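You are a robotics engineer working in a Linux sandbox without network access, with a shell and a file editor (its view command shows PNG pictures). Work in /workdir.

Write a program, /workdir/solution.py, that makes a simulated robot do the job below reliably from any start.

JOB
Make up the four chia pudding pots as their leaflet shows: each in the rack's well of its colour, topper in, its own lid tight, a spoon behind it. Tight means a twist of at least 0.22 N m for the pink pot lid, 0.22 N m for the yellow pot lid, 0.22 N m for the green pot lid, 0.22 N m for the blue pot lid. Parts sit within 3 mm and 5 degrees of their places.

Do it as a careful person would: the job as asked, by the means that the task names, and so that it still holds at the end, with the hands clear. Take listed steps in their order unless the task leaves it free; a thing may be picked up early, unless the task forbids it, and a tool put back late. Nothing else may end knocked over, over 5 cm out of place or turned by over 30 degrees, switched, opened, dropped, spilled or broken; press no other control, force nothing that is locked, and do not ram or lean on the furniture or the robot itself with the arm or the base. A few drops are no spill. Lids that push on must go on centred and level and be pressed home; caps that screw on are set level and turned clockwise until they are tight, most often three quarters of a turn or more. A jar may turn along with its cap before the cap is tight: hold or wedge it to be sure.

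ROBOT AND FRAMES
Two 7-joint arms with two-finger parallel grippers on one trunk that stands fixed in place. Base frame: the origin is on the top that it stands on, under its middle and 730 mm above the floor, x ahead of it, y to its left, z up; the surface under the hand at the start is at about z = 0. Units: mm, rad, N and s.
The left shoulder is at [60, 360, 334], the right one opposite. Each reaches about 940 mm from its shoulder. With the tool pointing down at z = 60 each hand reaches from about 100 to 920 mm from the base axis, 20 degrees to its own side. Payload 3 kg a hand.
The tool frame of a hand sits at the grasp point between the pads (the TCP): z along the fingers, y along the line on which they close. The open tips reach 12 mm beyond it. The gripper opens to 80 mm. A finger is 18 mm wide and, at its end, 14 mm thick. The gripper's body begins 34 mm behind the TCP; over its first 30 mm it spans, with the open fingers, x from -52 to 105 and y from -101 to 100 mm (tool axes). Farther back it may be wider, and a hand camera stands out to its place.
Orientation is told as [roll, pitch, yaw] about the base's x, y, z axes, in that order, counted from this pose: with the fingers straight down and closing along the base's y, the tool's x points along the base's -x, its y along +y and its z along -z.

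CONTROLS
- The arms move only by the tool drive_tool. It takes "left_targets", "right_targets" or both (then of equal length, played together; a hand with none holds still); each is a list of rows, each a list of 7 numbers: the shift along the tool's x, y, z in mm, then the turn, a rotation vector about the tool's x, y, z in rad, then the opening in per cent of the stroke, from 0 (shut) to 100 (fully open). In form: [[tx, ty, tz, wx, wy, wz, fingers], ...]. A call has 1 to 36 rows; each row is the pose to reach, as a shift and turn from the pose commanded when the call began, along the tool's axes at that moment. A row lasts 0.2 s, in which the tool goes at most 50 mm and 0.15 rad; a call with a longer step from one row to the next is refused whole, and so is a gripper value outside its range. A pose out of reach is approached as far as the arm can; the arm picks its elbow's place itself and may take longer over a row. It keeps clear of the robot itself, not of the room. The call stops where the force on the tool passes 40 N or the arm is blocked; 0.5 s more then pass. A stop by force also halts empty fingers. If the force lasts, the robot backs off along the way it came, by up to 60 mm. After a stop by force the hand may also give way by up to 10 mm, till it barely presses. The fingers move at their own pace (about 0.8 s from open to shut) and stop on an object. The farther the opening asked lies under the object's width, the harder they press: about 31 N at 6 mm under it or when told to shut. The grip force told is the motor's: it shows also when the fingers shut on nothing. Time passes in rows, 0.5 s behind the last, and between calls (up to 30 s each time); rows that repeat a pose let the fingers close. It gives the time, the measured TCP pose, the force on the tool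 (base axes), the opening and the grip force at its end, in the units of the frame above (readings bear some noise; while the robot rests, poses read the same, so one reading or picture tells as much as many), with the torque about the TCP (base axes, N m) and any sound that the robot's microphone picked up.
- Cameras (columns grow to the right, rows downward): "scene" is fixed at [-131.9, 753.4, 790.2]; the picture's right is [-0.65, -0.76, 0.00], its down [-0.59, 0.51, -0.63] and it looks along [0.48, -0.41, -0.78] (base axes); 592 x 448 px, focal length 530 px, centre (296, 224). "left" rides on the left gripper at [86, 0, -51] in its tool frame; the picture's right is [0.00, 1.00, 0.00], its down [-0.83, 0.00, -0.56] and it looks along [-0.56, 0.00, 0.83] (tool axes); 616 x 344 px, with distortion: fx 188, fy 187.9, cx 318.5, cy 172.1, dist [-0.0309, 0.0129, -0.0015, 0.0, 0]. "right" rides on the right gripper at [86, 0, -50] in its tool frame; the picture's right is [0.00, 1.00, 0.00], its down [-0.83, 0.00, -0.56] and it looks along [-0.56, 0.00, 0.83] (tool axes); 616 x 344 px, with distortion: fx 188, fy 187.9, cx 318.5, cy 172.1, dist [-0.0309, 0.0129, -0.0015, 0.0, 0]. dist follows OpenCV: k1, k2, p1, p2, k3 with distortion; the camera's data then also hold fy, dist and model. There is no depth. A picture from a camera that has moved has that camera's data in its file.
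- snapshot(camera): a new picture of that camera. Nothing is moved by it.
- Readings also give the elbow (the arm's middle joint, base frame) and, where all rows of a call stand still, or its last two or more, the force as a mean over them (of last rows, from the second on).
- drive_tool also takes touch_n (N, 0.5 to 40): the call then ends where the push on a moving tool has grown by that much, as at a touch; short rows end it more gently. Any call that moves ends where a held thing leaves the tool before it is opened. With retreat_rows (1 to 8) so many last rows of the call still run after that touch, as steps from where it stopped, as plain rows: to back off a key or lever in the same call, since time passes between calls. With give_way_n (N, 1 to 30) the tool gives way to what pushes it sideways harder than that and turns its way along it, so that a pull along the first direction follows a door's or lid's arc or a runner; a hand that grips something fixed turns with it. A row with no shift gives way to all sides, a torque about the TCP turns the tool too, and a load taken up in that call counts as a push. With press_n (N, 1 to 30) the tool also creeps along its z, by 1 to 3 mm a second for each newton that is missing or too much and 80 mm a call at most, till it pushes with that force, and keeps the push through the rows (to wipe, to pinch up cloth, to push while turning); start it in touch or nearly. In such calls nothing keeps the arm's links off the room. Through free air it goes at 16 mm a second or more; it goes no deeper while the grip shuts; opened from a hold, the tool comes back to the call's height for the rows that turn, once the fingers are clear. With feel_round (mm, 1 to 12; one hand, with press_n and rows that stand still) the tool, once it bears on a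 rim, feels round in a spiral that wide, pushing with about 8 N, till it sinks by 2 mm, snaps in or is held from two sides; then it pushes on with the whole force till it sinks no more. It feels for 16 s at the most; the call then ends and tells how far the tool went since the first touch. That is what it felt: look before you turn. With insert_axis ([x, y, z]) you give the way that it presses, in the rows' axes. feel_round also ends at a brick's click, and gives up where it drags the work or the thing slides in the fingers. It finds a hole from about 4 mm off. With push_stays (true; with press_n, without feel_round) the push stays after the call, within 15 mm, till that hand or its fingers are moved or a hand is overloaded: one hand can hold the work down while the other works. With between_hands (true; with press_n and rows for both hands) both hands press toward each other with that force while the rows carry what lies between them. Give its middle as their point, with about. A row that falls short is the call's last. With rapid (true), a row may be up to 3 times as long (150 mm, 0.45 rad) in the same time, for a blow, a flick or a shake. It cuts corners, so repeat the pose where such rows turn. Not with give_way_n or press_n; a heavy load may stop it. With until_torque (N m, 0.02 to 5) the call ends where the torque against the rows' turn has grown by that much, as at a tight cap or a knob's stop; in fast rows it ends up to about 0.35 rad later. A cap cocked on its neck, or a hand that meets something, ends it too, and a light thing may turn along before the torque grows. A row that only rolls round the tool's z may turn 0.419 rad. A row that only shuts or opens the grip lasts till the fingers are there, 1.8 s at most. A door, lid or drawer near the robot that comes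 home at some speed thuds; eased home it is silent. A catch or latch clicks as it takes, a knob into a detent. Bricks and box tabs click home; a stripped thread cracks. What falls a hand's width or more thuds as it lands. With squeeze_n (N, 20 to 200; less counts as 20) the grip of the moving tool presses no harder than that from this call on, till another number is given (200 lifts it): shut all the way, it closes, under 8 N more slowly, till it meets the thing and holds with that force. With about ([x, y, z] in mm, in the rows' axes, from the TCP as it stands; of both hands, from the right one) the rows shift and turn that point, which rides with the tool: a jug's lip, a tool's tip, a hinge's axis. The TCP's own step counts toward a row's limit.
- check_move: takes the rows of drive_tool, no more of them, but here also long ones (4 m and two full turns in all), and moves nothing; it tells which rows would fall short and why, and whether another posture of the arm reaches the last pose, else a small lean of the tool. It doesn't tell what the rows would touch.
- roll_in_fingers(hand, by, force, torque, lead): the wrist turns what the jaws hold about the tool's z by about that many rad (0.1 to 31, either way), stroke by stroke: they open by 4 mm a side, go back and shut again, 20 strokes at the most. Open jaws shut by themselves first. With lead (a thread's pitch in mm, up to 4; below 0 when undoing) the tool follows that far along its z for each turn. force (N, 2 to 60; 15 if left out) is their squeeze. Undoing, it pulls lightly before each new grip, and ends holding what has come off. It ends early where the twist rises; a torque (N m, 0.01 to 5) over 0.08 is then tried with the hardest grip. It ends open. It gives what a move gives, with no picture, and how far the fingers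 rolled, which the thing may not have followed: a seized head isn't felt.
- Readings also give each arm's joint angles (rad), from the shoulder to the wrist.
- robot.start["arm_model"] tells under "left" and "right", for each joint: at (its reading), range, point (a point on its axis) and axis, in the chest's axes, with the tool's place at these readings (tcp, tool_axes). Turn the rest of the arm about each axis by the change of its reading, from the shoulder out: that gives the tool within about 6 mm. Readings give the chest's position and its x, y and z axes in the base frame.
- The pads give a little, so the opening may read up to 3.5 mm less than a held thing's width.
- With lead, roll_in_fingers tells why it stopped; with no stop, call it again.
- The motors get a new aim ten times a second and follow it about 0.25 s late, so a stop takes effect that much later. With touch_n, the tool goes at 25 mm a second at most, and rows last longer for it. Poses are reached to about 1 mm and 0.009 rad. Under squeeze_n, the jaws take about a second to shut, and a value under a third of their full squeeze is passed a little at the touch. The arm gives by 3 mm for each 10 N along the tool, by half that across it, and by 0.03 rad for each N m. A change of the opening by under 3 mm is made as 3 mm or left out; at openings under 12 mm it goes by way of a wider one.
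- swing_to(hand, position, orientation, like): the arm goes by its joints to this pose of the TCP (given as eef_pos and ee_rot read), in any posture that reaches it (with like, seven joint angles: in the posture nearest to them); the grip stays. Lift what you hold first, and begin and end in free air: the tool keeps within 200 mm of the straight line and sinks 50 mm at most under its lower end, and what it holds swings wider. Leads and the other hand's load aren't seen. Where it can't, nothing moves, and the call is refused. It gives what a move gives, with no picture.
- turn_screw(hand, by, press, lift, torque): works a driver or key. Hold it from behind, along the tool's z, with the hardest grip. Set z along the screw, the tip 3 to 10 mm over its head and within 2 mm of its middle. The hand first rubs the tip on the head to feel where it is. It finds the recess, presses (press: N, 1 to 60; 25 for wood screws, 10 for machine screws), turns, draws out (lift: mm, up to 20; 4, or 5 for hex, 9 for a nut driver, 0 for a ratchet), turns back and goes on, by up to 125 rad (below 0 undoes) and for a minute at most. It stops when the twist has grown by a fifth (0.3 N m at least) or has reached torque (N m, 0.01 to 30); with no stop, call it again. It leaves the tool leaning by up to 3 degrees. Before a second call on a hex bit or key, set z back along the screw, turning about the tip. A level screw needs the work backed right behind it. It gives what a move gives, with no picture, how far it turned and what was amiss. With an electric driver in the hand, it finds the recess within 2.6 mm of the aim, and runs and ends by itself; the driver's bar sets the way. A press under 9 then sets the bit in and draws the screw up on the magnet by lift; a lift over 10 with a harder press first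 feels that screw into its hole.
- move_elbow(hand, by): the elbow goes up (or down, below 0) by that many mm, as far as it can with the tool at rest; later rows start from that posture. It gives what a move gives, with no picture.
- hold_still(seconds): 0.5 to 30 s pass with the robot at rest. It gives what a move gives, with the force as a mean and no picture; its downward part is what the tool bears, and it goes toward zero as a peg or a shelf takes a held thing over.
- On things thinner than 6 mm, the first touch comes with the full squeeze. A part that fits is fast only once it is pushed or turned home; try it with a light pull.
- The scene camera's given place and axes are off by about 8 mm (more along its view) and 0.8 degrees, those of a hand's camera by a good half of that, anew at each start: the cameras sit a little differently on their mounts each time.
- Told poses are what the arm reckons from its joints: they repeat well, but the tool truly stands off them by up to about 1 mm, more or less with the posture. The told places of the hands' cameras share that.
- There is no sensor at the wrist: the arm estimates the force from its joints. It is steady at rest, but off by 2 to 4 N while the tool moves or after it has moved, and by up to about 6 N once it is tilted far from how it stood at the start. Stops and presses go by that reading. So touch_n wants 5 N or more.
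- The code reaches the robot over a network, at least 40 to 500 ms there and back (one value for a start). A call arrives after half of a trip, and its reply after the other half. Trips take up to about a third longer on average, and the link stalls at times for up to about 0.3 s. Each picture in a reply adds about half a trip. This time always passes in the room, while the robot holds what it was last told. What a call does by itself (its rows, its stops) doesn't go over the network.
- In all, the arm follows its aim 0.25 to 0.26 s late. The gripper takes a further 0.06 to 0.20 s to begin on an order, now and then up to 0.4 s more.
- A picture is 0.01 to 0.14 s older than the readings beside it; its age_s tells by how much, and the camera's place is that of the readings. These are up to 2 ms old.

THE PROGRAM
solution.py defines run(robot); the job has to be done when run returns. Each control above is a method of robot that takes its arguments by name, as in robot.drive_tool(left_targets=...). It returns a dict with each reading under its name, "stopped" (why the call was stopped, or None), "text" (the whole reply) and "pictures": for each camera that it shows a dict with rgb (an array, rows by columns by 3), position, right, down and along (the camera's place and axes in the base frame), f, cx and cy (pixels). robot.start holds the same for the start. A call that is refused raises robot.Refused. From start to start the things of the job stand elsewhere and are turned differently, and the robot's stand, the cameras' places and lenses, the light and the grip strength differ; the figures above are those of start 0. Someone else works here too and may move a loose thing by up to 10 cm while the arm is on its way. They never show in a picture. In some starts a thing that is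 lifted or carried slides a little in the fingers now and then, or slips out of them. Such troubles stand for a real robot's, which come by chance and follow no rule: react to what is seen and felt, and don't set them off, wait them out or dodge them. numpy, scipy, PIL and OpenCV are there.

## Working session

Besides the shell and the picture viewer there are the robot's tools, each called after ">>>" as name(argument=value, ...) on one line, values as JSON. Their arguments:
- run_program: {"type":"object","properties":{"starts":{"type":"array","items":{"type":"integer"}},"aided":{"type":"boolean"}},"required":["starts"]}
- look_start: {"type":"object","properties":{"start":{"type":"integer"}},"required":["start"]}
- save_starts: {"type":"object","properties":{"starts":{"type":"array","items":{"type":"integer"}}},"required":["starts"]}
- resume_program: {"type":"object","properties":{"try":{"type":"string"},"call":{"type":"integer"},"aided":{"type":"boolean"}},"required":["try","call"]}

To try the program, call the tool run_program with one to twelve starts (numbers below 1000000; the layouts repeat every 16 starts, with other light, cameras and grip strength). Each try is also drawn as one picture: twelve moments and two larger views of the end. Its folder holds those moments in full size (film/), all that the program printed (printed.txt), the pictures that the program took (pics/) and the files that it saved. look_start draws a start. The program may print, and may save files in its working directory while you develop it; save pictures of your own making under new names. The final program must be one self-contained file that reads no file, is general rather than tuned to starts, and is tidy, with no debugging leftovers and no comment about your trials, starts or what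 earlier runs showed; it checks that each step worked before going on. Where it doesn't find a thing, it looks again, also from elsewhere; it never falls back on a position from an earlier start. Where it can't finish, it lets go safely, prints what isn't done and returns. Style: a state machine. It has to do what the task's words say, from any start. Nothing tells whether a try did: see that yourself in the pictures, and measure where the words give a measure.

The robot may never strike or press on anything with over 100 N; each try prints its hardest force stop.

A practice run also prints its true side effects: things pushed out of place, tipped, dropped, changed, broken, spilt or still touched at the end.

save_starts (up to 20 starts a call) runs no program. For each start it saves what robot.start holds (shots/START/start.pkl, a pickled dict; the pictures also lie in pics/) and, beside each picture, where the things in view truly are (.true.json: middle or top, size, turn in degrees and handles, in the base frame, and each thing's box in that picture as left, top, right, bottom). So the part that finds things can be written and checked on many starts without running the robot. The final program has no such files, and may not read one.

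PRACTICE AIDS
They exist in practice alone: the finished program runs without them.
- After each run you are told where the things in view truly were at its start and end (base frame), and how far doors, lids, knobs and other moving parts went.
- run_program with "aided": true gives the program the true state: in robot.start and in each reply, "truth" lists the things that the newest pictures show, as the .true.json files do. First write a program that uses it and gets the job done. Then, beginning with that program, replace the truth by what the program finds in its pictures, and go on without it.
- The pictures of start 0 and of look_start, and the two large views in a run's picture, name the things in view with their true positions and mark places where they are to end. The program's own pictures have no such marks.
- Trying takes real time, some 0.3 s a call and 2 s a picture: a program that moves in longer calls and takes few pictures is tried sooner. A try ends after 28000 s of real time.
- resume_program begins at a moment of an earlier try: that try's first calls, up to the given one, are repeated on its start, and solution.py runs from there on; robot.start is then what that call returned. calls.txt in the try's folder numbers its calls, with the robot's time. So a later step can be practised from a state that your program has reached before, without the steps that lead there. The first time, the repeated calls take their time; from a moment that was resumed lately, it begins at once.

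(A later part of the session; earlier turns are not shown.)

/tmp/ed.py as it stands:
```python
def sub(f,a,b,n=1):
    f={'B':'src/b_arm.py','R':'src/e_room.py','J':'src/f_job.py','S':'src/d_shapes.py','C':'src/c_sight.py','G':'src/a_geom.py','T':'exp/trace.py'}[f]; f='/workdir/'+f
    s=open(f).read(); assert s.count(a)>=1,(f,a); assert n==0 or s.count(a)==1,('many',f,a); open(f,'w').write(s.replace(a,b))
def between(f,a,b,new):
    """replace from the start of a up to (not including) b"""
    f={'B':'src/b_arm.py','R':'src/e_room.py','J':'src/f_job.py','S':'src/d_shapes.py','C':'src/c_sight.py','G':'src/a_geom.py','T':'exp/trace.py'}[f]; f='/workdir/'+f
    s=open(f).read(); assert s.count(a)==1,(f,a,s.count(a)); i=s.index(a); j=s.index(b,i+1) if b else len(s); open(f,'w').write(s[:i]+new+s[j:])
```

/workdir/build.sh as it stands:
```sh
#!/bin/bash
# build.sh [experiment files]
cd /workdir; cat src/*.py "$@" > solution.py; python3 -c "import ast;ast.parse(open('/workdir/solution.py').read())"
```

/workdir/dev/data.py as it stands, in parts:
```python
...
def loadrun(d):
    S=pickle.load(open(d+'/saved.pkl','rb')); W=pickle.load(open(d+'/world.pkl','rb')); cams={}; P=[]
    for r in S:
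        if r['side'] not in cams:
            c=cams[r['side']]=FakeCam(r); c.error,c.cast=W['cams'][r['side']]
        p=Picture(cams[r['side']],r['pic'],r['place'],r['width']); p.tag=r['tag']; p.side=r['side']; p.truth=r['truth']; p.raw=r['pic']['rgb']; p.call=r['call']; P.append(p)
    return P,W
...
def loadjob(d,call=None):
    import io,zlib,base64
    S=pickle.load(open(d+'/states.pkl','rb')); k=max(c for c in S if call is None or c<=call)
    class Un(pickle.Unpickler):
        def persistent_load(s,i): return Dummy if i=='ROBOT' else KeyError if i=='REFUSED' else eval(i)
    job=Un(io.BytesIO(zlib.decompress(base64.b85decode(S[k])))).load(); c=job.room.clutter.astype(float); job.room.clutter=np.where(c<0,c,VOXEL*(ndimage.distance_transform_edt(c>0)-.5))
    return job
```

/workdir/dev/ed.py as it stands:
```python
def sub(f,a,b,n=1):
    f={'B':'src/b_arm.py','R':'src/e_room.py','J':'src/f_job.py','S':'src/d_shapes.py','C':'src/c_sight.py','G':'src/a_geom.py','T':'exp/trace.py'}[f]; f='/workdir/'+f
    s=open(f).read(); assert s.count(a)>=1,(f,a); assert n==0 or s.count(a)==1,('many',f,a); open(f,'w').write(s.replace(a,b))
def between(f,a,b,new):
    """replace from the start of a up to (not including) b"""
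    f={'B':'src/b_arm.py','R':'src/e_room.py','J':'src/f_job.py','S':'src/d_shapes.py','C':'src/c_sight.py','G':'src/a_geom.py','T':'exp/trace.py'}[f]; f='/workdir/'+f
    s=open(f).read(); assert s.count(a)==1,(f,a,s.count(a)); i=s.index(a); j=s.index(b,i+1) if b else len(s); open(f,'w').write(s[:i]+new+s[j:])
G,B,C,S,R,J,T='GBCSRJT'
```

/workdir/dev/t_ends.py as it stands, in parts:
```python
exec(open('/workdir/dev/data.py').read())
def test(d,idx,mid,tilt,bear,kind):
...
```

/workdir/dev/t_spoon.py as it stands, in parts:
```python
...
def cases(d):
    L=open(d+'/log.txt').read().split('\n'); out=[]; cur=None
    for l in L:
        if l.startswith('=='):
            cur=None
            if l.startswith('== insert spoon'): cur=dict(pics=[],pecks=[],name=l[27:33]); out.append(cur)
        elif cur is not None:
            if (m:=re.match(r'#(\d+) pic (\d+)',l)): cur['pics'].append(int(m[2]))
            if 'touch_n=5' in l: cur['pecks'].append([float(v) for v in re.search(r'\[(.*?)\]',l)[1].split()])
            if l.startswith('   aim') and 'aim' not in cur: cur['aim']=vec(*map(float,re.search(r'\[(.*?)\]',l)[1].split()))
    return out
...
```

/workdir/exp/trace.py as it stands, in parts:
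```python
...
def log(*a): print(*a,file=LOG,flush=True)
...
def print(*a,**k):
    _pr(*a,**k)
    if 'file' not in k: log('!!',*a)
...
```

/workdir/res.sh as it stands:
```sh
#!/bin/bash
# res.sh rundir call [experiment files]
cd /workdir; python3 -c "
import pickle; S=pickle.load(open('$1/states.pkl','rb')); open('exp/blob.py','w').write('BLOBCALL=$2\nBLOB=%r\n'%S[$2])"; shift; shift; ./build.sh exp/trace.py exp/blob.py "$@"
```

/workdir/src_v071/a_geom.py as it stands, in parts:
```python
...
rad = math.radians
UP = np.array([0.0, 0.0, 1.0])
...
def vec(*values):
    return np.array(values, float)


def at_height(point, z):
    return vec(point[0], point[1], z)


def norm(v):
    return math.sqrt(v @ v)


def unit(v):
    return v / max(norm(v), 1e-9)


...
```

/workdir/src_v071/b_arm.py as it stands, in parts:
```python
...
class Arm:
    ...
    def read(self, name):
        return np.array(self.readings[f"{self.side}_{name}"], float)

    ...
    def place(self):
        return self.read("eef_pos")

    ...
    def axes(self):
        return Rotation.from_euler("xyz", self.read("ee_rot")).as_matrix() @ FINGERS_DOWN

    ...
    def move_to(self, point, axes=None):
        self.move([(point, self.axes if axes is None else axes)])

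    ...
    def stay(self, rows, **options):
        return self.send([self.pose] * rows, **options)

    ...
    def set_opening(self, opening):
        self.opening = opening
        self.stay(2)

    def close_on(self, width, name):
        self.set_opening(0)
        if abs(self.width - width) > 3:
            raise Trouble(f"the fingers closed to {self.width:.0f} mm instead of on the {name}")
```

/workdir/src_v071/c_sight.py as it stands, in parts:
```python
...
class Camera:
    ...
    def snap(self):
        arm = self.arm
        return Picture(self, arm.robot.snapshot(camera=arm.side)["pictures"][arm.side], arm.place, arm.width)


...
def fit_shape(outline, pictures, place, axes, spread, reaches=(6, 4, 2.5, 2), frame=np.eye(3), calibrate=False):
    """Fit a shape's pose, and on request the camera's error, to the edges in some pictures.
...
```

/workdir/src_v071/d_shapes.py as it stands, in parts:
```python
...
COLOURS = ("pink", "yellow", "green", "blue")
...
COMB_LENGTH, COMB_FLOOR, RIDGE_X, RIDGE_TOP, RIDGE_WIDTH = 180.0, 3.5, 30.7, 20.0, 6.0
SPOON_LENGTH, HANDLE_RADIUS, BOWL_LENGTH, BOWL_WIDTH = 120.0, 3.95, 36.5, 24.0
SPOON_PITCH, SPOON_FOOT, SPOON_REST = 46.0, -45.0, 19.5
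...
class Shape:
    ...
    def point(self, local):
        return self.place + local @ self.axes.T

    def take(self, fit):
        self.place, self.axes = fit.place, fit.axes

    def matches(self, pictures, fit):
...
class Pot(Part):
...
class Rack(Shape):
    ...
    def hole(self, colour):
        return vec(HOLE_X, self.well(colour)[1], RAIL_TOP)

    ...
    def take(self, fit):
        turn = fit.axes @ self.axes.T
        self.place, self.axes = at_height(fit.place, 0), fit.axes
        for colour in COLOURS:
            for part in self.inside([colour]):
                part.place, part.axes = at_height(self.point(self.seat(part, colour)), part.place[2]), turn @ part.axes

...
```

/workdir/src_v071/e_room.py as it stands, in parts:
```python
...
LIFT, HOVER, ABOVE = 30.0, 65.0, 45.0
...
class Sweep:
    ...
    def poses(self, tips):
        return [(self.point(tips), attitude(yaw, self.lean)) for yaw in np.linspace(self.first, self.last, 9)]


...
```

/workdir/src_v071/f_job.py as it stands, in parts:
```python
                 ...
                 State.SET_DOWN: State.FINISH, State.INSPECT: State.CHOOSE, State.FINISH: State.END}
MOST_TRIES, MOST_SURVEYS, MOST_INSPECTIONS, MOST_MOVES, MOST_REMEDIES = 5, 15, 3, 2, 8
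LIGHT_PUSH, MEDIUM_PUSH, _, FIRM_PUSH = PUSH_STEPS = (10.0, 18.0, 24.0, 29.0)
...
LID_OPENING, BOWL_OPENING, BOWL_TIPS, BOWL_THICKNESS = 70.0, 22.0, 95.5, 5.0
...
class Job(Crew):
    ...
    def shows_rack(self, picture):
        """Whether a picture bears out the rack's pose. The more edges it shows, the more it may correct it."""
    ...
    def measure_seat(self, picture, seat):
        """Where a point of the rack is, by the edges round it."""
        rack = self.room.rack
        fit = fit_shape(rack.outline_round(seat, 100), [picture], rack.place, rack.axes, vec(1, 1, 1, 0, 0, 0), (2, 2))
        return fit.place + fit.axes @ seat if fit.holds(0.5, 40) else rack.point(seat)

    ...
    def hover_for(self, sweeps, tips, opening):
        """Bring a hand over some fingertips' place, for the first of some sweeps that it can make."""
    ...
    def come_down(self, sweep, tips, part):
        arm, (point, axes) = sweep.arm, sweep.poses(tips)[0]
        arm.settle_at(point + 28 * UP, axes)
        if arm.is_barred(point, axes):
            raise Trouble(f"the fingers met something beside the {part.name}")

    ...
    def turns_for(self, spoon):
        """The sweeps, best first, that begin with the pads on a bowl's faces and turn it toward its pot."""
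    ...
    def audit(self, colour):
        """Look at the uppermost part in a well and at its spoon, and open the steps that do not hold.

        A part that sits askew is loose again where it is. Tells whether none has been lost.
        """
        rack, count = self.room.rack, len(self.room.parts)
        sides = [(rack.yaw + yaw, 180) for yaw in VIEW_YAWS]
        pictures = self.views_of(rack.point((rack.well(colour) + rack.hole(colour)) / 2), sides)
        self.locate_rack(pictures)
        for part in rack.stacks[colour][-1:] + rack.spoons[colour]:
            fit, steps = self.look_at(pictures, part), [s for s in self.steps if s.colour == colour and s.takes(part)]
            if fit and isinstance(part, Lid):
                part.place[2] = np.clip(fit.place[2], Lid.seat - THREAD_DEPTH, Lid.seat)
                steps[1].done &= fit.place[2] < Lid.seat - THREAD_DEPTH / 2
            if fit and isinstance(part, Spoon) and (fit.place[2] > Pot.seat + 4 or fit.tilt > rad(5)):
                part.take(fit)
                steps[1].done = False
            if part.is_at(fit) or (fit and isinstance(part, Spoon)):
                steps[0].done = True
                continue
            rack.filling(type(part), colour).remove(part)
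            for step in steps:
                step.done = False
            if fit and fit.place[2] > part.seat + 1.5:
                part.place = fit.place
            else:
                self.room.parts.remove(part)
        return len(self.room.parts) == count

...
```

```bash
cd /workdir; grep "TRUTH" runs/072_start1081/log.txt | sed 's/\.0//g; s/(\[326, 352, 20\], -9[01], 0),//' | cut -c1-200; sed -n 787,801p runs/071_start1081/log.txt | cut -c1-130;  sed -n 840,855p runs/071_start1081/log.txt | cut -c1-130
```

```text
TRUTH choose [ ([368, 480, 66], -61, 0)]
TRUTH held [368.1 480.8 114.1] [ ([368, 482, 66], 89, 0)]
TRUTH open [ ([367, 481, 66], 89, 0)]
TRUTH choose [ ([367, 481, 66], 89, 0)]
TRUTH choose [ ([367, 395, 66], -126, 0), ([367, 481, 66], 89, 0)]
TRUTH held [368.1 394.7 113.3] [ ([367, 395, 66], 90, 0), ([367, 481, 66], 89, 0)]
TRUTH open [ ([367, 395, 66], 90, 0), ([367, 481, 66], 89, 0)]
TRUTH choose [ ([367, 395, 66], 90, 0), ([367, 481, 66], 89, 0)]
TRUTH choose [ ([367, 395, 66], 90, 0), ([367, 481, 66], 89, 0), ([367, 309, 66], -91, 0)]
TRUTH held [367.  308.7 113.5] [ ([367, 395, 66], 90, 0), ([367, 481, 66], 89, 0), ([366, 308, 66], 89, 0)]
TRUTH open [ ([367, 395, 66], 90, 0), ([367, 481, 66], 89, 0), ([366, 309, 66], 89, 0)]
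TRUTH choose [ ([367, 395, 66], 90, 0), ([367, 481, 66], 89, 0), ([366, 309, 66], 89, 0)]
TRUTH choose [ ([367, 395, 66], 90, 0), ([367, 481, 66], 89, 0), ([366, 309, 66], 89, 0), ([366, 223, 66], -122, 0)]
TRUTH held [366.4 223.4 113.5] [ ([367, 395, 66], 90, 0), ([367, 481, 66], 89, 0), ([366, 309, 66], 89, 0), ([365, 224, 66], 90, 1)]
TRUTH open [ ([367, 395, 66], 90, 0), ([367, 481, 66], 89, 0), ([366, 309, 66], 89, 0), ([365, 223, 66], 90, 0)]
TRUTH choose [ ([367, 395, 66], 90, 0), ([367, 481, 66], 89, 0), ([366, 309, 66], 89, 0), ([365, 223, 66], 90, 0)]
STATE 545
== turn spoon facing the pink pot
#547 l23 t1152 [366.6 479.9 158.6] [-60.1  -0. ] F [0.4 0.2 2. ] Mz 0.07 w21.8
#548 move_elbow t1154 [2.405, 0.337, -2.704, 2.939, 0.281, 0.522, -1.614] [58.2, 310.9, 657.1] None
   hover_for left lean 0 -60 -> 89
#549 pic 57
   fit rack [325.1 351.7  -0.8] d [ 0.7  0.4 -0.8] tilt 0.0 sup 0.59 n 89
   fit near [325.  351.7  -0.8] d [-0.  -0.  -0.8] tilt 0.0 sup 0.63 n 90
#550 l2 t1156 [367.4 480.2 141.3] [-59.8  -0.3] F [ 0.7 -0.2  2.8] Mz 0.03 w21.8
#551 l8 t1158 [366.7 480.3 113.8] [-60.1   0. ] F [ 1.7 -0.7  2.4] Mz 0.13 w21.8 touch_n=7.0
#552 l2 t1160 [366.5 480.2 113.8] [-60.1   0. ] F [ 0.9 -1.   2.4] Mz 0.13 w5.0
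#553 l26 t1166 [367.9 480.7 113.9] [89.1 -0.2] F [ 2.1 -3.8  2.8] Mz 0.05 w5.0
#554 l2 t1167 [367.  480.2 114.2] [89.1 -0.2] F [ 1.5 -0.9  1.9] Mz 0.05 w22.0
#555 l3 t1169 [367.1 480.6 159. ] [89.1 -0.2] F [-0.8 -0.2  0.3] Mz 0.00 w22.0
STATE 555
STATE 575
== turn spoon facing the yellow pot
#577 l36 t1227 [372.  392.8 294.5] [ 16.1 -10.6] F [ 1.5 -0.1  3.5] Mz -0.01 w21.8
#578 l13 t1231 [365.8 395.1 158.9] [69.7  0. ] F [ 0.6 -0.9  3.6] Mz 0.07 w21.8
#579 move_elbow t1232 [-0.44, -0.412, 0.419, 3.0, 0.319, 0.545, 0.887] [21.9, 304.9, 654.1] None
   hover_for left lean 0 70 -> -90
#580 pic 61
   fit rack [326.  352.6  -0.1] d [ 2.   0.2 -0.1] tilt 0.0 sup 0.71 n 140
   fit near [326.  352.7  -0.1] d [ 0.   0.  -0.1] tilt 0.0 sup 0.69 n 127
#581 l2 t1234 [367.6 395.6 141.2] [70.1 -0. ] F [-0.6 -0.6  3.3] Mz 0.10 w21.8
#582 l8 t1236 [367.6 395.6 113.5] [70.2 -0.1] F [ 0.6 -0.2  5. ] Mz 0.06 w21.8 touch_n=7.0
#583 l2 t1238 [367.1 395.6 113.5] [70.2  0. ] F [-1.3 -0.2  5.1] Mz 0.05 w5.0
#584 l26 t1244 [367.5 395.1 113.5] [-90.6  -0.1] F [-0.3 -2.3  1.9] Mz 0.02 w5.0
#585 l2 t1246 [367.6 395.1 113.6] [-90.6   0.4] F [-0.4 -1.8  1.8] Mz -0.05 w22.0
#586 l3 t1247 [367.5 395.1 158.4] [-90.6   0.4] F [1.1 0.5 1. ] Mz 0.01 w22.0
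STATE 586
```

```bash
cd /workdir; cat dev/data.py; cat src/c_sight.py
```

```text
import sys,glob,pickle,importlib,types,os
import numpy as np, cv2
src=''.join(open(f).read() for f in sorted(glob.glob('/workdir/src/*.py')))
exec(compile(src,'sol','exec'))
class FakeCam:
    def __init__(s,rec):
        place,axes=told_pose(rec['pic']); s.seat=rec['axes'].T@(place-rec['place']),rec['axes'].T@axes
        s.error=np.zeros(6); s.cast=np.zeros(2)
def load(d):
    S=pickle.load(open(d+'/saved.pkl','rb')); cams={}; P=[]
    for r in S:
        c=cams.setdefault(r['side'],FakeCam(r)); p=Picture(c,r['pic'],r['place'],r['width']); p.tag=r['tag']; p.side=r['side']; p.truth=r['truth']; p.raw=r['pic']['rgb']; P.append(p)
    return cams,P
def alltruth(P):
    T={}
    for p in P:
        for t in p.truth: T[(t['name'],)+tuple(int(round(v/8)) for v in t['centre'][:2])]=t
    out=[]
    for t in T.values():
        if not any(o['name']==t['name'] and np.hypot(*(np.array(o['centre'])-t['centre'])[:2])<8 for o in out): out.append(t)
    return out
def draw(p,outline,f,box=None,z=3,reach=2):
    pts,found,nrm,n=trace(outline,p,f.place,f.axes,p.camera.error,reach)
    E=np.vstack([p.project(f.place+e.points@f.axes.T) for e in outline(f.axes.T@(p.eye-f.place))])
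    if box is None:
        c=(E.min(0)+E.max(0))/2; h=(E.max(0)-E.min(0)).max()/2+8; box=(c[0]-h,c[1]-h,2*h,2*h); z=z/(2*h)
    M=np.array([[z,0,-box[0]*z],[0,z,-box[1]*z]],float)
    im=cv2.warpAffine(p.raw[...,::-1].copy(),M,(int(round(box[2]*z)),int(round(box[3]*z))),flags=cv2.INTER_CUBIC)
    im=(255*(im/255.)**.75).astype(np.uint8)
    for A,col in ((E,(0,0,255)),(found,(0,255,255))):
        for q in A: cv2.circle(im,tuple(int(v) for v in np.clip((M@[*q,1])*16,-1e5,1e5)),16,col,-1,cv2.LINE_AA,4)
    return im[::-1,::-1].copy()
def grid(ims,cols,out='/workdir/v/a.png'):
    ims=list(ims)
    while len(ims)%cols: ims.append(np.zeros_like(ims[0]))
    cv2.imwrite(out,np.vstack([np.hstack(ims[i:i+cols]) for i in range(0,len(ims),cols)]))
def ready(d):
    cams,P=load(d); T=alltruth(P); rack=Rack(); rk=[t for t in T if 'rack' in t['name']][0]
    rack.place=at_height(rk['centre'],0); rack.axes=rot_z(rad(rk['yaw']+90))
    for s in cams:
        ps=[p for p in P if p.side==s]
        f=fit_shape(rack.outline,ps,rack.place,rack.axes,rack.spread,(10,8,6,4,3,2,2),calibrate=True); cams[s].error=f.camera_error
        pts=rack.point(np.array([(x,y,RAIL_TOP) for x in (37,41,45) for y in np.r_[-110:-60:5,-25:26:5,60:110:5]]))
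        cams[s].cast=np.median(np.vstack([look_up(p.chroma(),p.project(pts))[look_up(p.clear,p.project(pts))>.9] for p in ps]),0)
    for p in P: p.renew()
    return P,T,rack
def loadrun(d):
    S=pickle.load(open(d+'/saved.pkl','rb')); W=pickle.load(open(d+'/world.pkl','rb')); cams={}; P=[]
    for r in S:
        if r['side'] not in cams:
            c=cams[r['side']]=FakeCam(r); c.error,c.cast=W['cams'][r['side']]
        p=Picture(cams[r['side']],r['pic'],r['place'],r['width']); p.tag=r['tag']; p.side=r['side']; p.truth=r['truth']; p.raw=r['pic']['rgb']; p.call=r['call']; P.append(p)
    return P,W
def crop(p,point,half,size=400,gamma=.75):
    c=p.project(np.array(point,float)); z=size/(2*half); M=np.array([[z,0,-(c[0]-half)*z],[0,z,-(c[1]-half)*z]])
    im=cv2.warpAffine(p.raw[...,::-1].copy(),M,(size,size),flags=cv2.INTER_CUBIC)
    return (255*(im/255.)**gamma).astype(np.uint8)[::-1,::-1].copy()
class Dummy:
    Refused=KeyError
def loadjob(d,call=None):
    import io,zlib,base64
    S=pickle.load(open(d+'/states.pkl','rb')); k=max(c for c in S if call is None or c<=call)
    class Un(pickle.Unpickler):
        def persistent_load(s,i): return Dummy if i=='ROBOT' else KeyError if i=='REFUSED' else eval(i)
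    job=Un(io.BytesIO(zlib.decompress(base64.b85decode(S[k])))).load(); c=job.room.clutter.astype(float); job.room.clutter=np.where(c<0,c,VOXEL*(ndimage.distance_transform_edt(c>0)-.5))
    return job
# ---------------------------------------------------------------------------------------------
# Pictures
# ---------------------------------------------------------------------------------------------

# Hue ranges (degrees) and least strengths of the colours, in the plane of log(R/G) and log(B/G).
HUES = {"pink": (9, 50, 0.22), "yellow": (-100, -71, 0.55), "green": (-170, -110, 0.25),
        "blue": (105, 160, 0.25), "red": (-14, 9, 0.45), "brown": (-70, -30, 0.17), "rose": (-3, 50, 0.22)}
# Where the wells' floors lie in that plane. Unlike the rack's white, they do not wash out in bright light.
WELL_CHROMA = {"pink": (0.57, 0.22), "green": (-0.55, -0.49), "blue": (-0.43, 0.49)}


def look_up(image, pixels):
    """The image's values at pixels (an array of any shape, by 2), interpolated."""
    flat = pixels.reshape(-1, 2).astype(np.float32)
    padded = np.zeros((len(flat) // 512 + 1, 512, 2), np.float32)
    padded.reshape(-1, 2)[:len(flat)] = flat
    values = cv2.remap(image, padded, None, cv2.INTER_LINEAR, borderMode=cv2.BORDER_REPLICATE)
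    return values.reshape(-1, *image.shape[2:])[:len(flat)].reshape(pixels.shape[:-1] + image.shape[2:])


def told_pose(data):
    return vec(*data["position"]), np.array([data["right"], data["down"], data["along"]], float).T


class Camera:
    """A hand's camera: its told seat on the tool, the error of that seat, and its colour cast."""

    def __init__(self, arm):
        self.arm = arm
        place, axes = told_pose(arm.robot.start["pictures"][arm.side])
        self.seat = arm.axes.T @ (place - arm.place), arm.axes.T @ axes
        self.error = np.zeros(6)
        self.cast = np.zeros(2)

    def snap(self):
        arm = self.arm
        return Picture(self, arm.robot.snapshot(camera=arm.side)["pictures"][arm.side], arm.place, arm.width)


class Picture:
    def __init__(self, camera, data, tool_place, opening):
        self.camera, self.tool_place, self.opening = camera, tool_place, opening
        _, self.told_axes = told_pose(data)
        self.tool_axes = self.told_axes @ camera.seat[1].T
        self.told_place = tool_place + self.tool_axes @ camera.seat[0]
        self.focal = vec(data["f"], data.get("fy", data["f"]))
        self.centre = vec(data["cx"], data["cy"])
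        self.distortion = vec(*data.get("dist", np.zeros(5)))
        self.rgb = cv2.GaussianBlur(np.asarray(data["rgb"], np.float32), (0, 0), 0.6)
        self.renew()

    @property
    def eye(self):
        return self.told_place + self.told_axes @ self.camera.error[:3]

    def project(self, points, error=None):
        """Pixels of points; those behind the camera or far to its side land outside the picture."""
        error = self.camera.error if error is None else error
        local = (points - self.told_place - self.told_axes @ error[:3]) @ (self.told_axes @ rot_vec(error[3:]))
        depth = np.maximum(local[..., 2], np.hypot(local[..., 0], local[..., 1]) / 2.6 + 1e-6)
        x, y = local[..., 0] / depth, local[..., 1] / depth
        k1, k2, p1, p2, k3 = self.distortion
        r2 = x * x + y * y
        gain = 1 + r2 * (k1 + r2 * (k2 + r2 * k3))
        return self.centre + self.focal * np.stack([x * gain + 2 * p1 * x * y + p2 * (r2 + 2 * x * x),
                                                    y * gain + p1 * (r2 + 2 * y * y) + 2 * p2 * x * y], -1)

    def hide(self, points):
        """Leave out of account the part of the picture that a convex body covers."""
        hull = cv2.convexHull(self.project(points).round().astype(np.int32))
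        cv2.fillConvexPoly(self.clear, hull, 0)
        cv2.polylines(self.clear, [hull], True, 0, 5 if self.camera.error.any() else 25)

    def renew(self):
        """Begin afresh with the camera as it is now known, leaving out only the hand."""
        self.shades = {}
        self.clear = np.zeros(self.rgb.shape[:2], np.float32)
        self.clear[3:-24, 3:-3] = 1
        for side in (-1, 1):
            for joint in FINGER_PARTS:
                corners = np.array([(x, side * (self.opening / 2 + y), z) for x in (-12, 12) for y, z in joint])
                self.hide(self.tool_place + corners @ self.tool_axes.T)

    def sample(self, image, points):
        """An image's values at those of some points that are in view."""
        pixels = self.project(points)
        return look_up(image, pixels)[look_up(self.clear, pixels) > 0.9]

    def chroma(self):
        if "chroma" not in self.shades:
            logs = np.log(self.rgb + 4)
            self.shades["chroma"] = logs[..., [0, 2]] - logs[..., [1]] - self.camera.cast.astype(np.float32)
        return self.shades["chroma"]

    def shade(self, name):
        """A map, from 0 to 1, of how well each pixel shows a colour."""
        if name not in self.shades:
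            red, blue = np.moveaxis(self.chroma(), -1, 0)
            strength = np.hypot(red, blue)
            if name == "grey":
                shade = 1 - ramp(strength, 0.2, 0.2)
            elif name == "slate":
                shade = ramp(blue - red, -0.05, 0.4) * ramp(-strength, -0.45, 0.2)
            elif name == "light":
                shade = np.log(self.rgb.min(-1) + 4) / math.log(260)
            else:
                low, high, least = HUES[name]
                hue = np.degrees(np.arctan2(blue, red))
                shade = ramp(hue, low, 6) * ramp(-hue, -high, 6) * ramp(strength, least, 0.12)
            self.shades[name] = shade.astype(np.float32)
        return self.shades[name]

    def edges_near(self, pixels, normals, cue, reach):
        """Along each normal, the way to the edge at which the cue ends, and whether there is one."""
        step, side = 0.5, 4
        ways = np.arange(-reach - step * side, reach + step * (side + 0.5), step)
        probes = pixels[:, None] + normals[:, None] * ways[None, :, None]
        colours = look_up(self.rgb, probes)
        inner, here, outer = slice(None, -2 * side), slice(side, -side), slice(2 * side, None)
        if cue == "white":
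            level = colours.min(-1)
            slope = np.maximum(-np.gradient(level, step, axis=1), 0)[:, here]
            gate = ramp(slope / (level.max(1, keepdims=True) + 10), 0.04, 0.04)
            gate *= look_up(self.shade("grey"), probes)[:, 2:-2 * side + 2] * 0.7 + 0.3
        elif cue == "ridge":
            level = colours.min(-1)
            slope = np.maximum(level[:, here] - (level[:, inner] + level[:, outer]) / 2, 0)
            gate = ramp((level[:, here] - np.maximum(level[:, inner], level[:, outer])) / (level[:, here] + 10), 0.02, 0.08)
            gate *= look_up(self.shade("grey"), probes)[:, here] * 0.7 + 0.3
        else:
            slope = np.linalg.norm(np.gradient(colours, step, axis=1), axis=-1)[:, here]
            if cue == "any":
                gate = ramp(slope / (colours.max((1, 2))[:, None] + 10), 0.05, 0.05)
            else:
                shade = look_up(self.shade(cue), probes)
                gate = np.maximum(shade[:, inner] - shade[:, outer], 0)
        peaks = np.zeros_like(slope)
        peaks[:, 1:-1] = (slope[:, 1:-1] >= slope[:, :-2]) & (slope[:, 1:-1] > slope[:, 2:])
        merit = peaks * gate * np.sqrt(slope) * (1 - 0.5 * (ways[here] / reach) ** 2)
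        rows, best = np.arange(len(pixels)), np.clip(merit.argmax(1), 1, merit.shape[1] - 2)
        before, top, after = slope[rows, best - 1], slope[rows, best], slope[rows, best + 1]
        fine = np.clip((after - before) / (2 * (2 * top - before - after) + 1e-6), -0.5, 0.5)
        return ways[here][best] + step * fine, (merit[rows, best] > 0) & (gate[rows, best] > 0.25)


# ---------------------------------------------------------------------------------------------
# Fitting shapes to pictures
# ---------------------------------------------------------------------------------------------

@dataclass
class Edge:
    """Points of an outline, the way it runs, the side on which its cue is seen, and that cue."""
    points: np.ndarray
    along: np.ndarray
    inward: np.ndarray
    cue: str

    def where(self, keep):
        return Edge(self.points[keep], self.along[keep], self.inward[keep], self.cue)

    def moved(self, shift, axes=np.eye(3)):
        return Edge(self.points @ axes.T + shift, self.along @ axes.T, self.inward @ axes.T, self.cue)


@dataclass
class Fit:
    place: np.ndarray
    axes: np.ndarray
    count: int
    sought: int
    camera_error: np.ndarray

    @property
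    def support(self):
        return self.count / max(self.sought, 1)

    def holds(self, support, count=20):
        return self.support >= support and self.count >= count

    @property
    def merit(self):
        return self.support * self.count ** 0.25

    @property
    def tilt(self):
        return tilt_of(self.axes)


def trace(outline, picture, place, axes, error, reach):
    """Find a shape's outline near where it is expected: points, pixels found, normals, number sought."""
    points, found, normals, sought = [np.zeros((0, 3))], [np.zeros((0, 2))], [np.zeros((0, 2))], 0
    for edge in outline(axes.T @ (picture.eye - place)):
        pixels, ahead, inside = (picture.project(place + (edge.points + shift) @ axes.T, error)
                                 for shift in (0, 0.2 * edge.along, 0.2 * edge.inward))
        normal = (ahead - pixels)[:, ::-1] * (1, -1)
        normal /= np.linalg.norm(normal, axis=1, keepdims=True) + 1e-9
        normal *= np.where((normal * (inside - pixels)).sum(1, keepdims=True) > 0, -1, 1)
        seen = look_up(picture.clear, pixels) > 0.5
        if seen.any():
            way, good = picture.edges_near(pixels[seen], normal[seen], edge.cue, reach)
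            points.append(edge.points[seen][good])
            found.append((pixels[seen] + way[:, None] * normal[seen])[good])
            normals.append(normal[seen][good])
            sought += seen.sum()
    return np.vstack(points), np.vstack(found), np.vstack(normals), sought


def fit_shape(outline, pictures, place, axes, spread, reaches=(6, 4, 2.5, 2), frame=np.eye(3), calibrate=False):
    """Fit a shape's pose, and on request the camera's error, to the edges in some pictures.

    spread tells how far the shape may be from the guess: along the frame's x, y and z, then in its
    turns about these.
    """
    sigmas = np.concatenate([spread, vec(6, 6, 6, 0.012, 0.012, 0.012) * calibrate])
    free = np.flatnonzero(sigmas)

    def state(values, picture):
        change = values * sigmas
        return place + frame @ change[:3], rot_vec(frame @ change[3:6]) @ axes, picture.camera.error + change[6:]

    def misses(values):
        parts = []
        for picture, (points, found, normals, _) in zip(pictures, traces):
            at, turned, error = state(values, picture)
            parts.append(((picture.project(at + points @ turned.T, error) - found) * normals).sum(1))
        return np.concatenate(parts)

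    values = np.zeros(12)
    for reach in reaches:
        traces = [trace(outline, picture, *state(values, picture), reach) for picture in pictures]
        for scale in (reach / 3, reach / 4, reach / 5):
            miss = misses(values)
            slopes = np.array([(misses(values + 1e-3 * np.eye(12)[k]) - miss) / 1e-3 for k in free])
            weighted = slopes / (1 + (miss / scale) ** 2)
            values[free] -= np.linalg.solve(weighted @ slopes.T + np.eye(len(free)), weighted @ miss + values[free])
    close = int((np.abs(misses(values)) < 0.8).sum())
    at, turned, error = state(values, pictures[-1])
    return Fit(at, turned, close, sum(sought for *_, sought in traces), error)


def search(shape, pictures, centre, half_size, z=0.0, count=4):
    """The poses, best first, in which a shape's template matches the pictures seen as plans."""
    cell, band, rim = 2.0, 5.0, 190.0 if len(shape.turns) > 1 else 40.0
    xs, ys = (np.arange(-half - rim, half + rim + 1, cell) + middle for half, middle in zip(half_size, centre))
    ground = np.stack([*np.meshgrid(xs, ys, indexing="ij"), np.full((len(xs), len(ys)), z)], -1)
    around = np.stack(np.meshgrid(*[np.arange(-rim, rim + 1, cell)] * 2, indexing="ij"), -1)
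    plans, scores = {}, []
    for turn in shape.turns:
        score = 0
        for cue, height, outside in shape.template(*np.moveaxis(around @ rot_z(turn)[:2, :2], -1, 0)):
            if (cue, height) not in plans:
                plans[cue, height] = mean_plan(pictures, cue, ground + height * UP)
            inner, outer = (outside < 0) & (outside > -band), (outside >= 0) & (outside < band)
            score += cv2.filter2D(plans[cue, height], -1, inner / inner.sum() - outer / outer.sum())
        scores.append(score)
    skip = int(rim / cell)
    scores, ground = np.array(scores)[:, skip:-skip, skip:-skip], ground[skip:-skip, skip:-skip]
    best = scores.max(0)
    peaks = np.argwhere((best == ndimage.maximum_filter(best, 15)) & (best > 0.01))
    peaks = sorted(map(tuple, peaks), key=lambda peak: -best[peak])[:count]
    return [(ground[i, j], rot_z(shape.turns[scores[:, i, j].argmax()])) for i, j in peaks]


def mean_plan(pictures, cue, points):
    """A cue's mean at level points over the pictures that show them, the nearer counting more."""
    total = weights = 0
    for picture in pictures:
        pixels = picture.project(points)
        weight = look_up(picture.clear, pixels) * (300 / np.linalg.norm(points - picture.eye, axis=-1)) ** 2
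        total, weights = total + weight * look_up(picture.shade(cue), pixels), weights + weight
    return (total / (weights + 1e-6)).astype(np.float32)
```

```bash
cd /workdir; cat > dev/lean.py <<'EOF'
exec(open('/workdir/dev/data.py').read())
import re
np.set_printoptions(precision=1,suppress=True)
for d in sys.argv[1:]:
    P,W=loadrun(d); job=loadjob(d); rack=job.room.rack
    L=open(d+'/log.txt').read(); L=L[L.rindex('== inspect'):]
    idx=[int(x) for x in re.findall(r' pic (\d+)',L)][:8]
    out=[]
    for k in range(0,8,2):
        ps=[P[i] for i in idx[k:k+2]]
        f=fit_shape(rack.outline,ps,rack.place,rack.axes,rack.spread); rack.take(f)
        m=re.findall(r'look_at \[ *(-?[\d.]+) +(-?[\d.]+) +(-?[\d.]+) *\]',L)[k+1]
        c=min(COLOURS,key=lambda c:norm(rack.point(rack.hole(c))[:2]-np.array(m[:2],float)))
        s=rack.spoons[c][0]
        g=fit_shape(s.outline,ps,s.place,s.axes,s.leeway,(8,5,3,2))
        off=lambda z:((g.place+g.axes@(z*UP)-s.place)@rack.axes)[:2]
        out.append('%s b%s m%s'%(c[0],off(102),off(60)))
    print(d[-4:],' '.join(sorted(out)))
EOF
python3 dev/lean.py runs/071_start*
```

```text
1078 b b[-1.8 -0.9] m[-0.5 -0.6] g b[-2.   0.4] m[-1.   0.3] p b[-2.4 -0.1] m[-1.   0.1] y b[-2.3  0.2] m[-1.3  0.1]
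1079 b b[-2.5 -1.2] m[-1.1 -1.1] g b[-2.4 -0.2] m[-1.5 -0.5] p b[-2.3  0.4] m[-1.2  0.5] y b[-2.2 -0.9] m[-1.3 -0.5]
1080 b b[-2.2 -0.2] m[-0.8 -0.4] g b[-2.4  0.1] m[-0.9 -0.3] p b[-1.6 -0.6] m[-0.5 -0.5] y b[-1.6 -0.9] m[-0.6 -0.7]
1081 b b[-2.4  0.3] m[-1.2  0.4] g b[-2.3 -0.6] m[-1.1 -0.4] p b[ 2.9 -1.1] m[ 1.2 -0.7] y b[ 1.7 -4. ] m[ 0.9 -2.3]
1082 b b[-2.9 -0.2] m[-1.9 -0.3] g b[-2.  -0.1] m[-0.8 -0.1] p b[-2.  1.] m[-1.5  0.5] y b[-1.6  0.2] m[-0.6  0.3]
1083 b b[-2.3 -0.1] m[-0.9 -0. ] g b[-2.2 -0.3] m[-0.4  0.2] p b[-2.2  0.2] m[-1.1 -0. ] y b[-2.1  0.1] m[-1.3 -0.3]
1084 b b[-2.  -0.3] m[-0.3  0.3] g b[-2.3 -0. ] m[-1.  -0.2] p b[-2.1 -0. ] m[-1.   0.1] y b[-2.4  0.2] m[-1.2 -0.1]
1085 b b[-1.9 -0.1] m[-0.7 -0.2] g b[-0.7 -0.2] m[ 0.2 -0.5] p b[-1.2  1.4] m[-0.5  0.7] y b[-0.3 -0.9] m[ 0.7 -1.1]
1087 b b[-1.8 -1.9] m[-0.4 -1.5] g b[-2.1 -1.9] m[-0.8 -1.4] p b[-2.6  0.5] m[-1.4  0.7] y b[-2.2 -0.4] m[-1.1 -0.3]
1088 b b[-2.1 -0.3] m[-0.7 -0.4] g b[-1.7  0.3] m[-0.6  0.4] p b[ 2.1 -3.8] m[ 1.6 -2.1] y b[-2.1 -0.2] m[-1.  -0.2]
1089 b b[-2.3  0. ] m[-0.8  0.4] g b[ 1.7 -4. ] m[ 1.2 -2.6] p b[-0.9  0.9] m[0.2 0.7] y b[ 2.9 -3.5] m[ 2.4 -1.8]
1090 b b[-2.4 -2. ] m[-1.5 -1.8] g b[ 1.6 -4.7] m[ 1.1 -2.4] p b[-2.5 -0. ] m[-1.5  0.5] y b[-1.9 -1.3] m[-1.3 -0.8]
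```

```bash
cd /workdir; cat > dev/lean2.py <<'EOF'
exec(open('/workdir/dev/data.py').read())
np.set_printoptions(precision=1,suppress=True)
for a in sys.argv[1:]:
    n,c=a.split(':'); d=glob.glob('/workdir/runs/071_start'+n)[0]; c=[x for x in COLOURS if x[0]==c][0]
    P,W=loadrun(d); job=loadjob(d); rack=job.room.rack; s=rack.spoons[c][0]
    first=max(i for i,p in enumerate(P[:-9]) if p.tag=='spoon facing the %s pot'%c)
    print(a)
    for i in range(first+1,min(first+6,len(P))):
        p=P[i]
        g=fit_shape(s.outline,[p],s.place+rack.axes@vec(0,0,0),s.axes,vec(.3,.3,.3,.06,.06,0),(8,5,3,2))
        v=unit(at_height(s.place-p.eye,0))
        print('  ',i,p.tag[:32],'view',v[:2],'dist %.0f'%norm(s.point(100*UP)-p.eye),'b',((g.place+g.axes@(102*UP)-s.place)@rack.axes)[:2],'sup %.2f n %d'%(g.support,g.count))
EOF
python3 dev/lean2.py 1081:p 1081:y 1088:p 1089:g 1089:y 1090:g
```

```text
1081:p
   58 spoon behind the yellow pot view [-0.8  0.6] dist 145 b [-4.4 -3.6] sup 0.65 n 40
   59 spoon behind the yellow pot view [-0.5  0.8] dist 146 b [  4.4 -11.2] sup 0.45 n 42
   60 spoon behind the yellow pot view [-0.6  0.8] dist 175 b [ 3.3 -8.4] sup 0.52 n 49
   61 spoon facing the yellow pot view [0.2 1. ] dist 193 b [1. 1.] sup 0.60 n 15
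   62 spoon behind the green pot view [-0.5  0.9] dist 204 b [-2.  -2.7] sup 0.55 n 33
1081:y
   62 spoon behind the green pot view [-0.8  0.6] dist 148 b [-2.5 -3.7] sup 0.74 n 46
   63 spoon behind the green pot view [-0.7  0.7] dist 125 b [ 3.3 -7.5] sup 0.60 n 56
   64 spoon behind the green pot view [-0.8  0.6] dist 153 b [ 0.7 -5. ] sup 0.79 n 74
   65 spoon facing the green pot view [-0.5  0.9] dist 100 b [ 0.7 -0.2] sup 0.71 n 15
   66 spoon behind the blue pot view [-0.6  0.8] dist 174 b [-1.8 -3.3] sup 0.71 n 44
1088:p
   65 spoon behind the yellow pot view [-0.9  0.5] dist 144 b [ 1.  -2.2] sup 0.91 n 60
   66 spoon behind the yellow pot view [-0.7  0.7] dist 137 b [ 2.7 -3.6] sup 0.80 n 75
   67 spoon behind the yellow pot view [-0.8  0.6] dist 168 b [ 1.7 -3.1] sup 0.88 n 83
   68 spoon facing the yellow pot view [0.1 1. ] dist 203 b [ 0.9 -4. ] sup 0.89 n 84
   69 spoon behind the green pot view [-0.6  0.8] dist 198 b [0.3 0.2] sup 0.97 n 60
1089:g
   72 spoon behind the blue pot view [-1.   0.2] dist 129 b [ 0.5 -4.1] sup 0.86 n 78
   73 spoon behind the blue pot view [-0.6  0.8] dist 164 b [ 3.4 -6.1] sup 0.82 n 77
   74 spoon behind the blue pot view [-0.6  0.8] dist 197 b [ 4.3 -6.6] sup 0.79 n 74
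   75 spoon facing the blue pot view [-1.   0.2] dist 111 b [ 1.3 -3.9] sup 0.81 n 76
   76 spoon facing the blue pot view [-1.  -0.3] dist 191 b [ 1.  -4.4] sup 0.95 n 89
1089:y
   68 spoon behind the green pot view [-0.5  0.9] dist 193 b [ 0.4 -4. ] sup 0.76 n 60
   69 spoon behind the green pot view [-0.5  0.8] dist 165 b [ 2.7 -5. ] sup 0.78 n 73
   70 spoon behind the green pot view [-0.6  0.8] dist 197 b [ 3.  -5.1] sup 0.89 n 84
   71 spoon facing the green pot view [0.3 1. ] dist 207 b [2.  1.2] sup 0.61 n 22
   72 spoon behind the blue pot view [-0.6  0.8] dist 162 b [-0.1 -3.2] sup 0.81 n 70
1090:g
   75 spoon behind the blue pot view [-1.   0.2] dist 142 b [11.4 -6.3] sup 0.62 n 45
   76 spoon behind the blue pot view [-0.6  0.8] dist 155 b [ 5.6 -7.3] sup 0.77 n 72
   77 spoon behind the blue pot view [-0.7  0.7] dist 187 b [ 6.1 -7.2] sup 0.66 n 62
   78 spoon facing the blue pot view [-1. -0.] dist 111 b [ 1.4 -2.7] sup 0.72 n 23
   79 spoon facing the blue pot view [ 1.  -0.1] dist 109 b [ 1.6 -2.5] sup 0.59 n 19
```

```bash
cd /workdir; cat > exp/e52.py <<'EOF'
def truth_at(job,p):
    out=job.worker.robot.r.snapshot(camera='scene')
    T=out['truth']; T=T if isinstance(T,list) else T['things']
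    t=min((t for t in T if t['name']=='bamboo spoon'),key=lambda t:norm(vec(*t['centre'])[:2]-p[:2]))
    return vec(*t['centre'])[:2],t['tilt']
def experiment(job):
    rack=job.room.rack
    for colour in COLOURS[:3]:
        job.step=[s for s in job.steps if s.colour==colour][-1]
        spoon=rack.spoons[colour][0]; tips=spoon.point(BOWL_TIPS*UP)
        sweeps=[s for s in job.turns_for(spoon)]
        sweep=job.hover_for(sweeps,tips,BOWL_OPENING); arm=sweep.arm
        pic=arm.camera.snap(); job.shows_rack(pic); hole=job.measure_seat(pic,rack.hole(colour))
        log('RES',colour,hole,truth_at(job,hole),np.degrees([sweep.lean,sweep.first,sweep.last]))
        point,axes=sweep.poses(at_height(hole,Pot.seat+BOWL_TIPS))[0]
        job.come_down(sweep,at_height(hole,Pot.seat+BOWL_TIPS),spoon)
        for dx,dy in ((0,0),(-1.5,0),(-3,0),(1.5,0),(-1.5,0),(3,0),(-1.5,0),(-1.5,2),(-1.5,-2),(0,-2),(0,2),(-4.5,0)):
            arm.close_on(BOWL_THICKNESS,'s')
            arm.move_to(point+vec(dx,dy,0),axes); arm.move_to(point+vec(dx,dy,0),axes); F=arm.force; at=arm.place-point
            arm.set_opening(BOWL_OPENING); arm.stay(4)
            c,t=truth_at(job,hole)
            log('RES',(dx,dy),at[:2],'F',F,'->',c-hole[:2],t)
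        arm.move_to(arm.place+ABOVE*UP)
EOF
./res.sh runs/071_start1081 648 exp/e52.py
```

```text
(no output)
```

>>> resume_program(try="071_start1081", call=648, aided=true)

```text
start 1081: the program ran to its end; ended at 1710 s after 238 calls; force stops 0; side effects: none; picture: runs/073_start1081/film.png
truly, at the start (base frame, mm): white pot rack middle [323.0, 350.0, 20.0], turned -90.0 degrees; pink pudding pot middle [393.0, 56.0, 39.0], turned -93.0 degrees; bamboo spoon middle [467.0, 411.0, 20.0], turned 90.0 degrees; yellow pudding pot middle [473.0, 572.0, 39.0], turned -122.0 degrees; granola topper middle [161.0, 510.0, 13.0], turned -113.0 degrees; bamboo spoon middle [467.0, 365.0, 20.0], turned 90.0 degrees; green pudding pot middle [327.0, 662.0, 39.0], turned -92.0 degrees; strawberry topper middle [321.0, 572.0, 13.0], turned -73.0 degrees; bamboo spoon middle [467.0, 319.0, 20.0], turned 90.0 degrees; blue pudding pot middle [492.0, 148.0, 39.0], turned -75.0 degrees; granola topper middle [332.0, 136.0, 13.0], turned -86.0 degrees; bamboo spoon middle [467.0, 273.0, 20.0], turned 90.0 degrees; pink pot lid middle [176.0, 628.0, 14.0], turned 97.0 degrees; yellow pot lid middle [184.0, 216.0, 14.0], turned -72.0 degrees; green pot lid middle [555.0, 43.0, 14.0], turned -69.0 degrees; blue pot lid middle [481.0, 669.0, 14.0], turned -71.0 degrees
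truly, at the end (base frame, mm): white pot rack middle [318.0, 351.0, 20.0], turned -90.0 degrees; pink pudding pot middle [304.0, 480.0, 45.0], turned -93.0 degrees; strawberry topper middle [303.0, 308.0, 84.0], turned 162.0 degrees; bamboo spoon middle [358.0, 393.0, 66.0], turned 90.0 degrees; yellow pudding pot middle [303.0, 394.0, 45.0], turned 68.0 degrees; granola topper middle [303.0, 223.0, 84.0], turned 83.0 degrees; bamboo spoon middle [359.0, 479.0, 66.0], turned 90.0 degrees; green pudding pot middle [303.0, 308.0, 45.0], turned 104.0 degrees; strawberry topper middle [304.0, 481.0, 84.0], turned 142.0 degrees; bamboo spoon middle [358.0, 307.0, 66.0], turned 90.0 degrees; blue pudding pot middle [303.0, 222.0, 45.0], turned 19.0 degrees; granola topper middle [304.0, 394.0, 84.0], turned -95.0 degrees; bamboo spoon middle [358.0, 222.0, 66.0], turned 90.0 degrees; pink pot lid middle [304.0, 480.0, 86.0], turned -142.0 degrees; yellow pot lid middle [303.0, 394.0, 86.0], turned 132.0 degrees; green pot lid middle [303.0, 308.0, 86.0], turned -148.0 degrees
```

```bash
cd /workdir; grep "RES" runs/073_start1081/log.txt | cut -c1-120
```

```text
RES pink [368.3 481.   40.1] (array([370., 479.]), 3) [  0.  -90.5 -90.5]
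RES (0, 0) [0.  0.2] F [ 1.5 -1.   2.2] -> [-1.3 -0. ] 0
RES (-1.5, 0) [-2.2 -0. ] F [ 3.  -3.2  2.7] -> [-2.3  1. ] 0
RES (-3, 0) [-3. -0.] F [4.2 0.  2. ] -> [-3.3  1. ] 0
RES (1.5, 0) [0.6 0.2] F [-3.3 -1.   3.1] -> [-3.3  1. ] 0
RES (-1.5, 0) [-1.5 -0.4] F [ 3.3 -0.9  2.4] -> [-3.3  1. ] 0
RES (3, 0) [3.2 0.1] F [-4.  -0.6  4.3] -> [-1.3 -0. ] 0
RES (-1.5, 0) [-1.8  0.2] F [ 5.  -1.7  3.4] -> [-1.3 -0. ] 0
RES (-1.5, 2) [-1.8  1.9] F [ 2.  -4.4  2.5] -> [-2.3  1. ] 0
RES (-1.5, -2) [-1.7 -1.5] F [1.2 1.6 2. ] -> [-2.3  1. ] 0
RES (0, -2) [-0.8 -2.5] F [-0.2 -0.8  2.3] -> [-0.3 -1. ] 3
RES (0, 2) [0.2 1.5] F [ 0.7 -4.2  2.1] -> [-2.3  1. ] 0
RES (-4.5, 0) [-4.4  0.2] F [4.3 2.4 3. ] -> [-4.3 -0. ] 0
RES yellow [364.4 395.2  39.7] (array([366., 394.]), 3) [  0.  -90.5 -90.5]
RES (0, 0) [-0.  -0.1] F [ 1.  -0.9  4.2] -> [-0.4  0.8] 0
RES (-1.5, 0) [-1.7  0.4] F [ 3.  -2.7  2.3] -> [-1.4 -0.2] 0
RES (-3, 0) [-2.1  0.6] F [ 4.3 -2.3  4. ] -> [-2.4  0.8] 0
RES (1.5, 0) [ 1.3 -0.3] F [-1.9 -1.7  9.9] -> [-2.4  0.8] 0
RES (-1.5, 0) [-0.9 -0.1] F [0.8 0.3 7.1] -> [-2.4  0.8] 0
RES (3, 0) [ 2.2 -0.3] F [-5.8  0.3 10.5] -> [-2.4  1.8] 0
RES (-1.5, 0) [-0.2 -0.2] F [ 0.3 -1.7  6.4] -> [-2.4  1.8] 0
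RES (-1.5, 2) [-1.7  2.2] F [ 0.5 -4.4  7.3] -> [-2.4  0.8] 0
RES (-1.5, -2) [-1.7 -1.8] F [1.  5.3 4.6] -> [-2.4  1.8] 0
RES (0, -2) [-0.2 -2.5] F [-0.8  0.5  6.6] -> [-2.4  0.8] 0
RES (0, 2) [-0.1  2.4] F [ 0.4 -5.1  1.1] -> [-1.4  0.8] 0
RES (-4.5, 0) [-3.6  0.5] F [4.4 1.3 5.8] -> [-3.4  0.8] 0
RES green [362.4 309.3  39.8] (array([362., 309.]), 0) [  0.  -89.9 -89.9]
RES (0, 0) [-0.3 -0.3] F [2.9 0.2 4.2] -> [-0.4 -0.3] 0
RES (-1.5, 0) [-1.8 -0.4] F [ 2.6 -1.3  1.3] -> [-1.4 -0.3] 0
RES (-3, 0) [-2.6  0.4] F [3.8 0.5 3.1] -> [-2.4 -0.3] 0
RES (1.5, 0) [0.7 0.4] F [-1.7 -0.7  3.9] -> [-2.4 -0.3] 0
RES (-1.5, 0) [-1.4  0. ] F [ 3.5 -0.1  3.2] -> [-2.4 -0.3] 0
RES (3, 0) [ 2.6 -0.2] F [-2.3  1.6  4.6] -> [-2.4 -0.3] 0
RES (-1.5, 0) [-1.8 -0.6] F [3.4 1.1 1.9] -> [-2.4 -0.3] 0
RES (-1.5, 2) [-1.6  2.4] F [ 2.3 -4.8  1.8] -> [-2.4 -0.3] 0
RES (-1.5, -2) [-1.4 -1.8] F [-0.8  4.2  5.9] -> [-3.4 -0.3] 0
RES (0, -2) [-0.  -2.7] F [-0.6  1.5  5.8] -> [-2.4 -2.3] 0
RES (0, 2) [-0.3  2.1] F [-1.4 -4.3  1.5] -> [-2.4 -1.3] 0
RES (-4.5, 0) [-4.5 -0.2] F [3.7 1.5 4.3] -> [-4.4 -2.3] 0
```

```bash
cd /workdir; cat > /tmp/e1.py <<'EOF'
exec(open('/workdir/dev/ed.py').read())
sub(J,'''            if fit and isinstance(part, Spoon) and (fit.place[2] > Pot.seat + 4 or fit.tilt > rad(5)):
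''','''            if fit and isinstance(part, Spoon) and not rack.holds_upright(fit, colour):
''')
sub(S,'''    def take(self, fit):
        turn = fit.axes @ self.axes.T
''','''    def holds_upright(self, fit, colour):
        """Whether a spoon in a fitted pose is all the way down its hole, and does not lean on the hole's wall."""
        bowl = fit.place + fit.axes @ ((SPOON_LENGTH - BOWL_LENGTH / 2) * UP)
        aside = bowl - self.point(self.hole(colour) - vec(BOWL_RIM, 0, 0))
        return fit.place[2] < Pot.seat + 4 and norm(aside[:2]) < 3.3

    def take(self, fit):
        turn = fit.axes @ self.axes.T
''')
sub(S,"SPOON_LENGTH, HANDLE_RADIUS, BOWL_LENGTH, BOWL_WIDTH = 120.0, 3.95, 36.5, 24.0","SPOON_LENGTH, HANDLE_RADIUS, BOWL_LENGTH, BOWL_WIDTH, BOWL_RIM = 120.0, 3.95, 36.5, 24.0, 2.1")
sub(J,"MOST_MOVES, MOST_REMEDIES = 5, 15, 3, 2, 8","MOST_MOVES, MOST_REMEDIES = 5, 15, 4, 2, 8")
EOF
python3 /tmp/e1.py; ./res.sh runs/071_start1081 648;  grep -n STATE runs/071_start1089/log.txt | tail -1
```

```text
934:STATE 620
```

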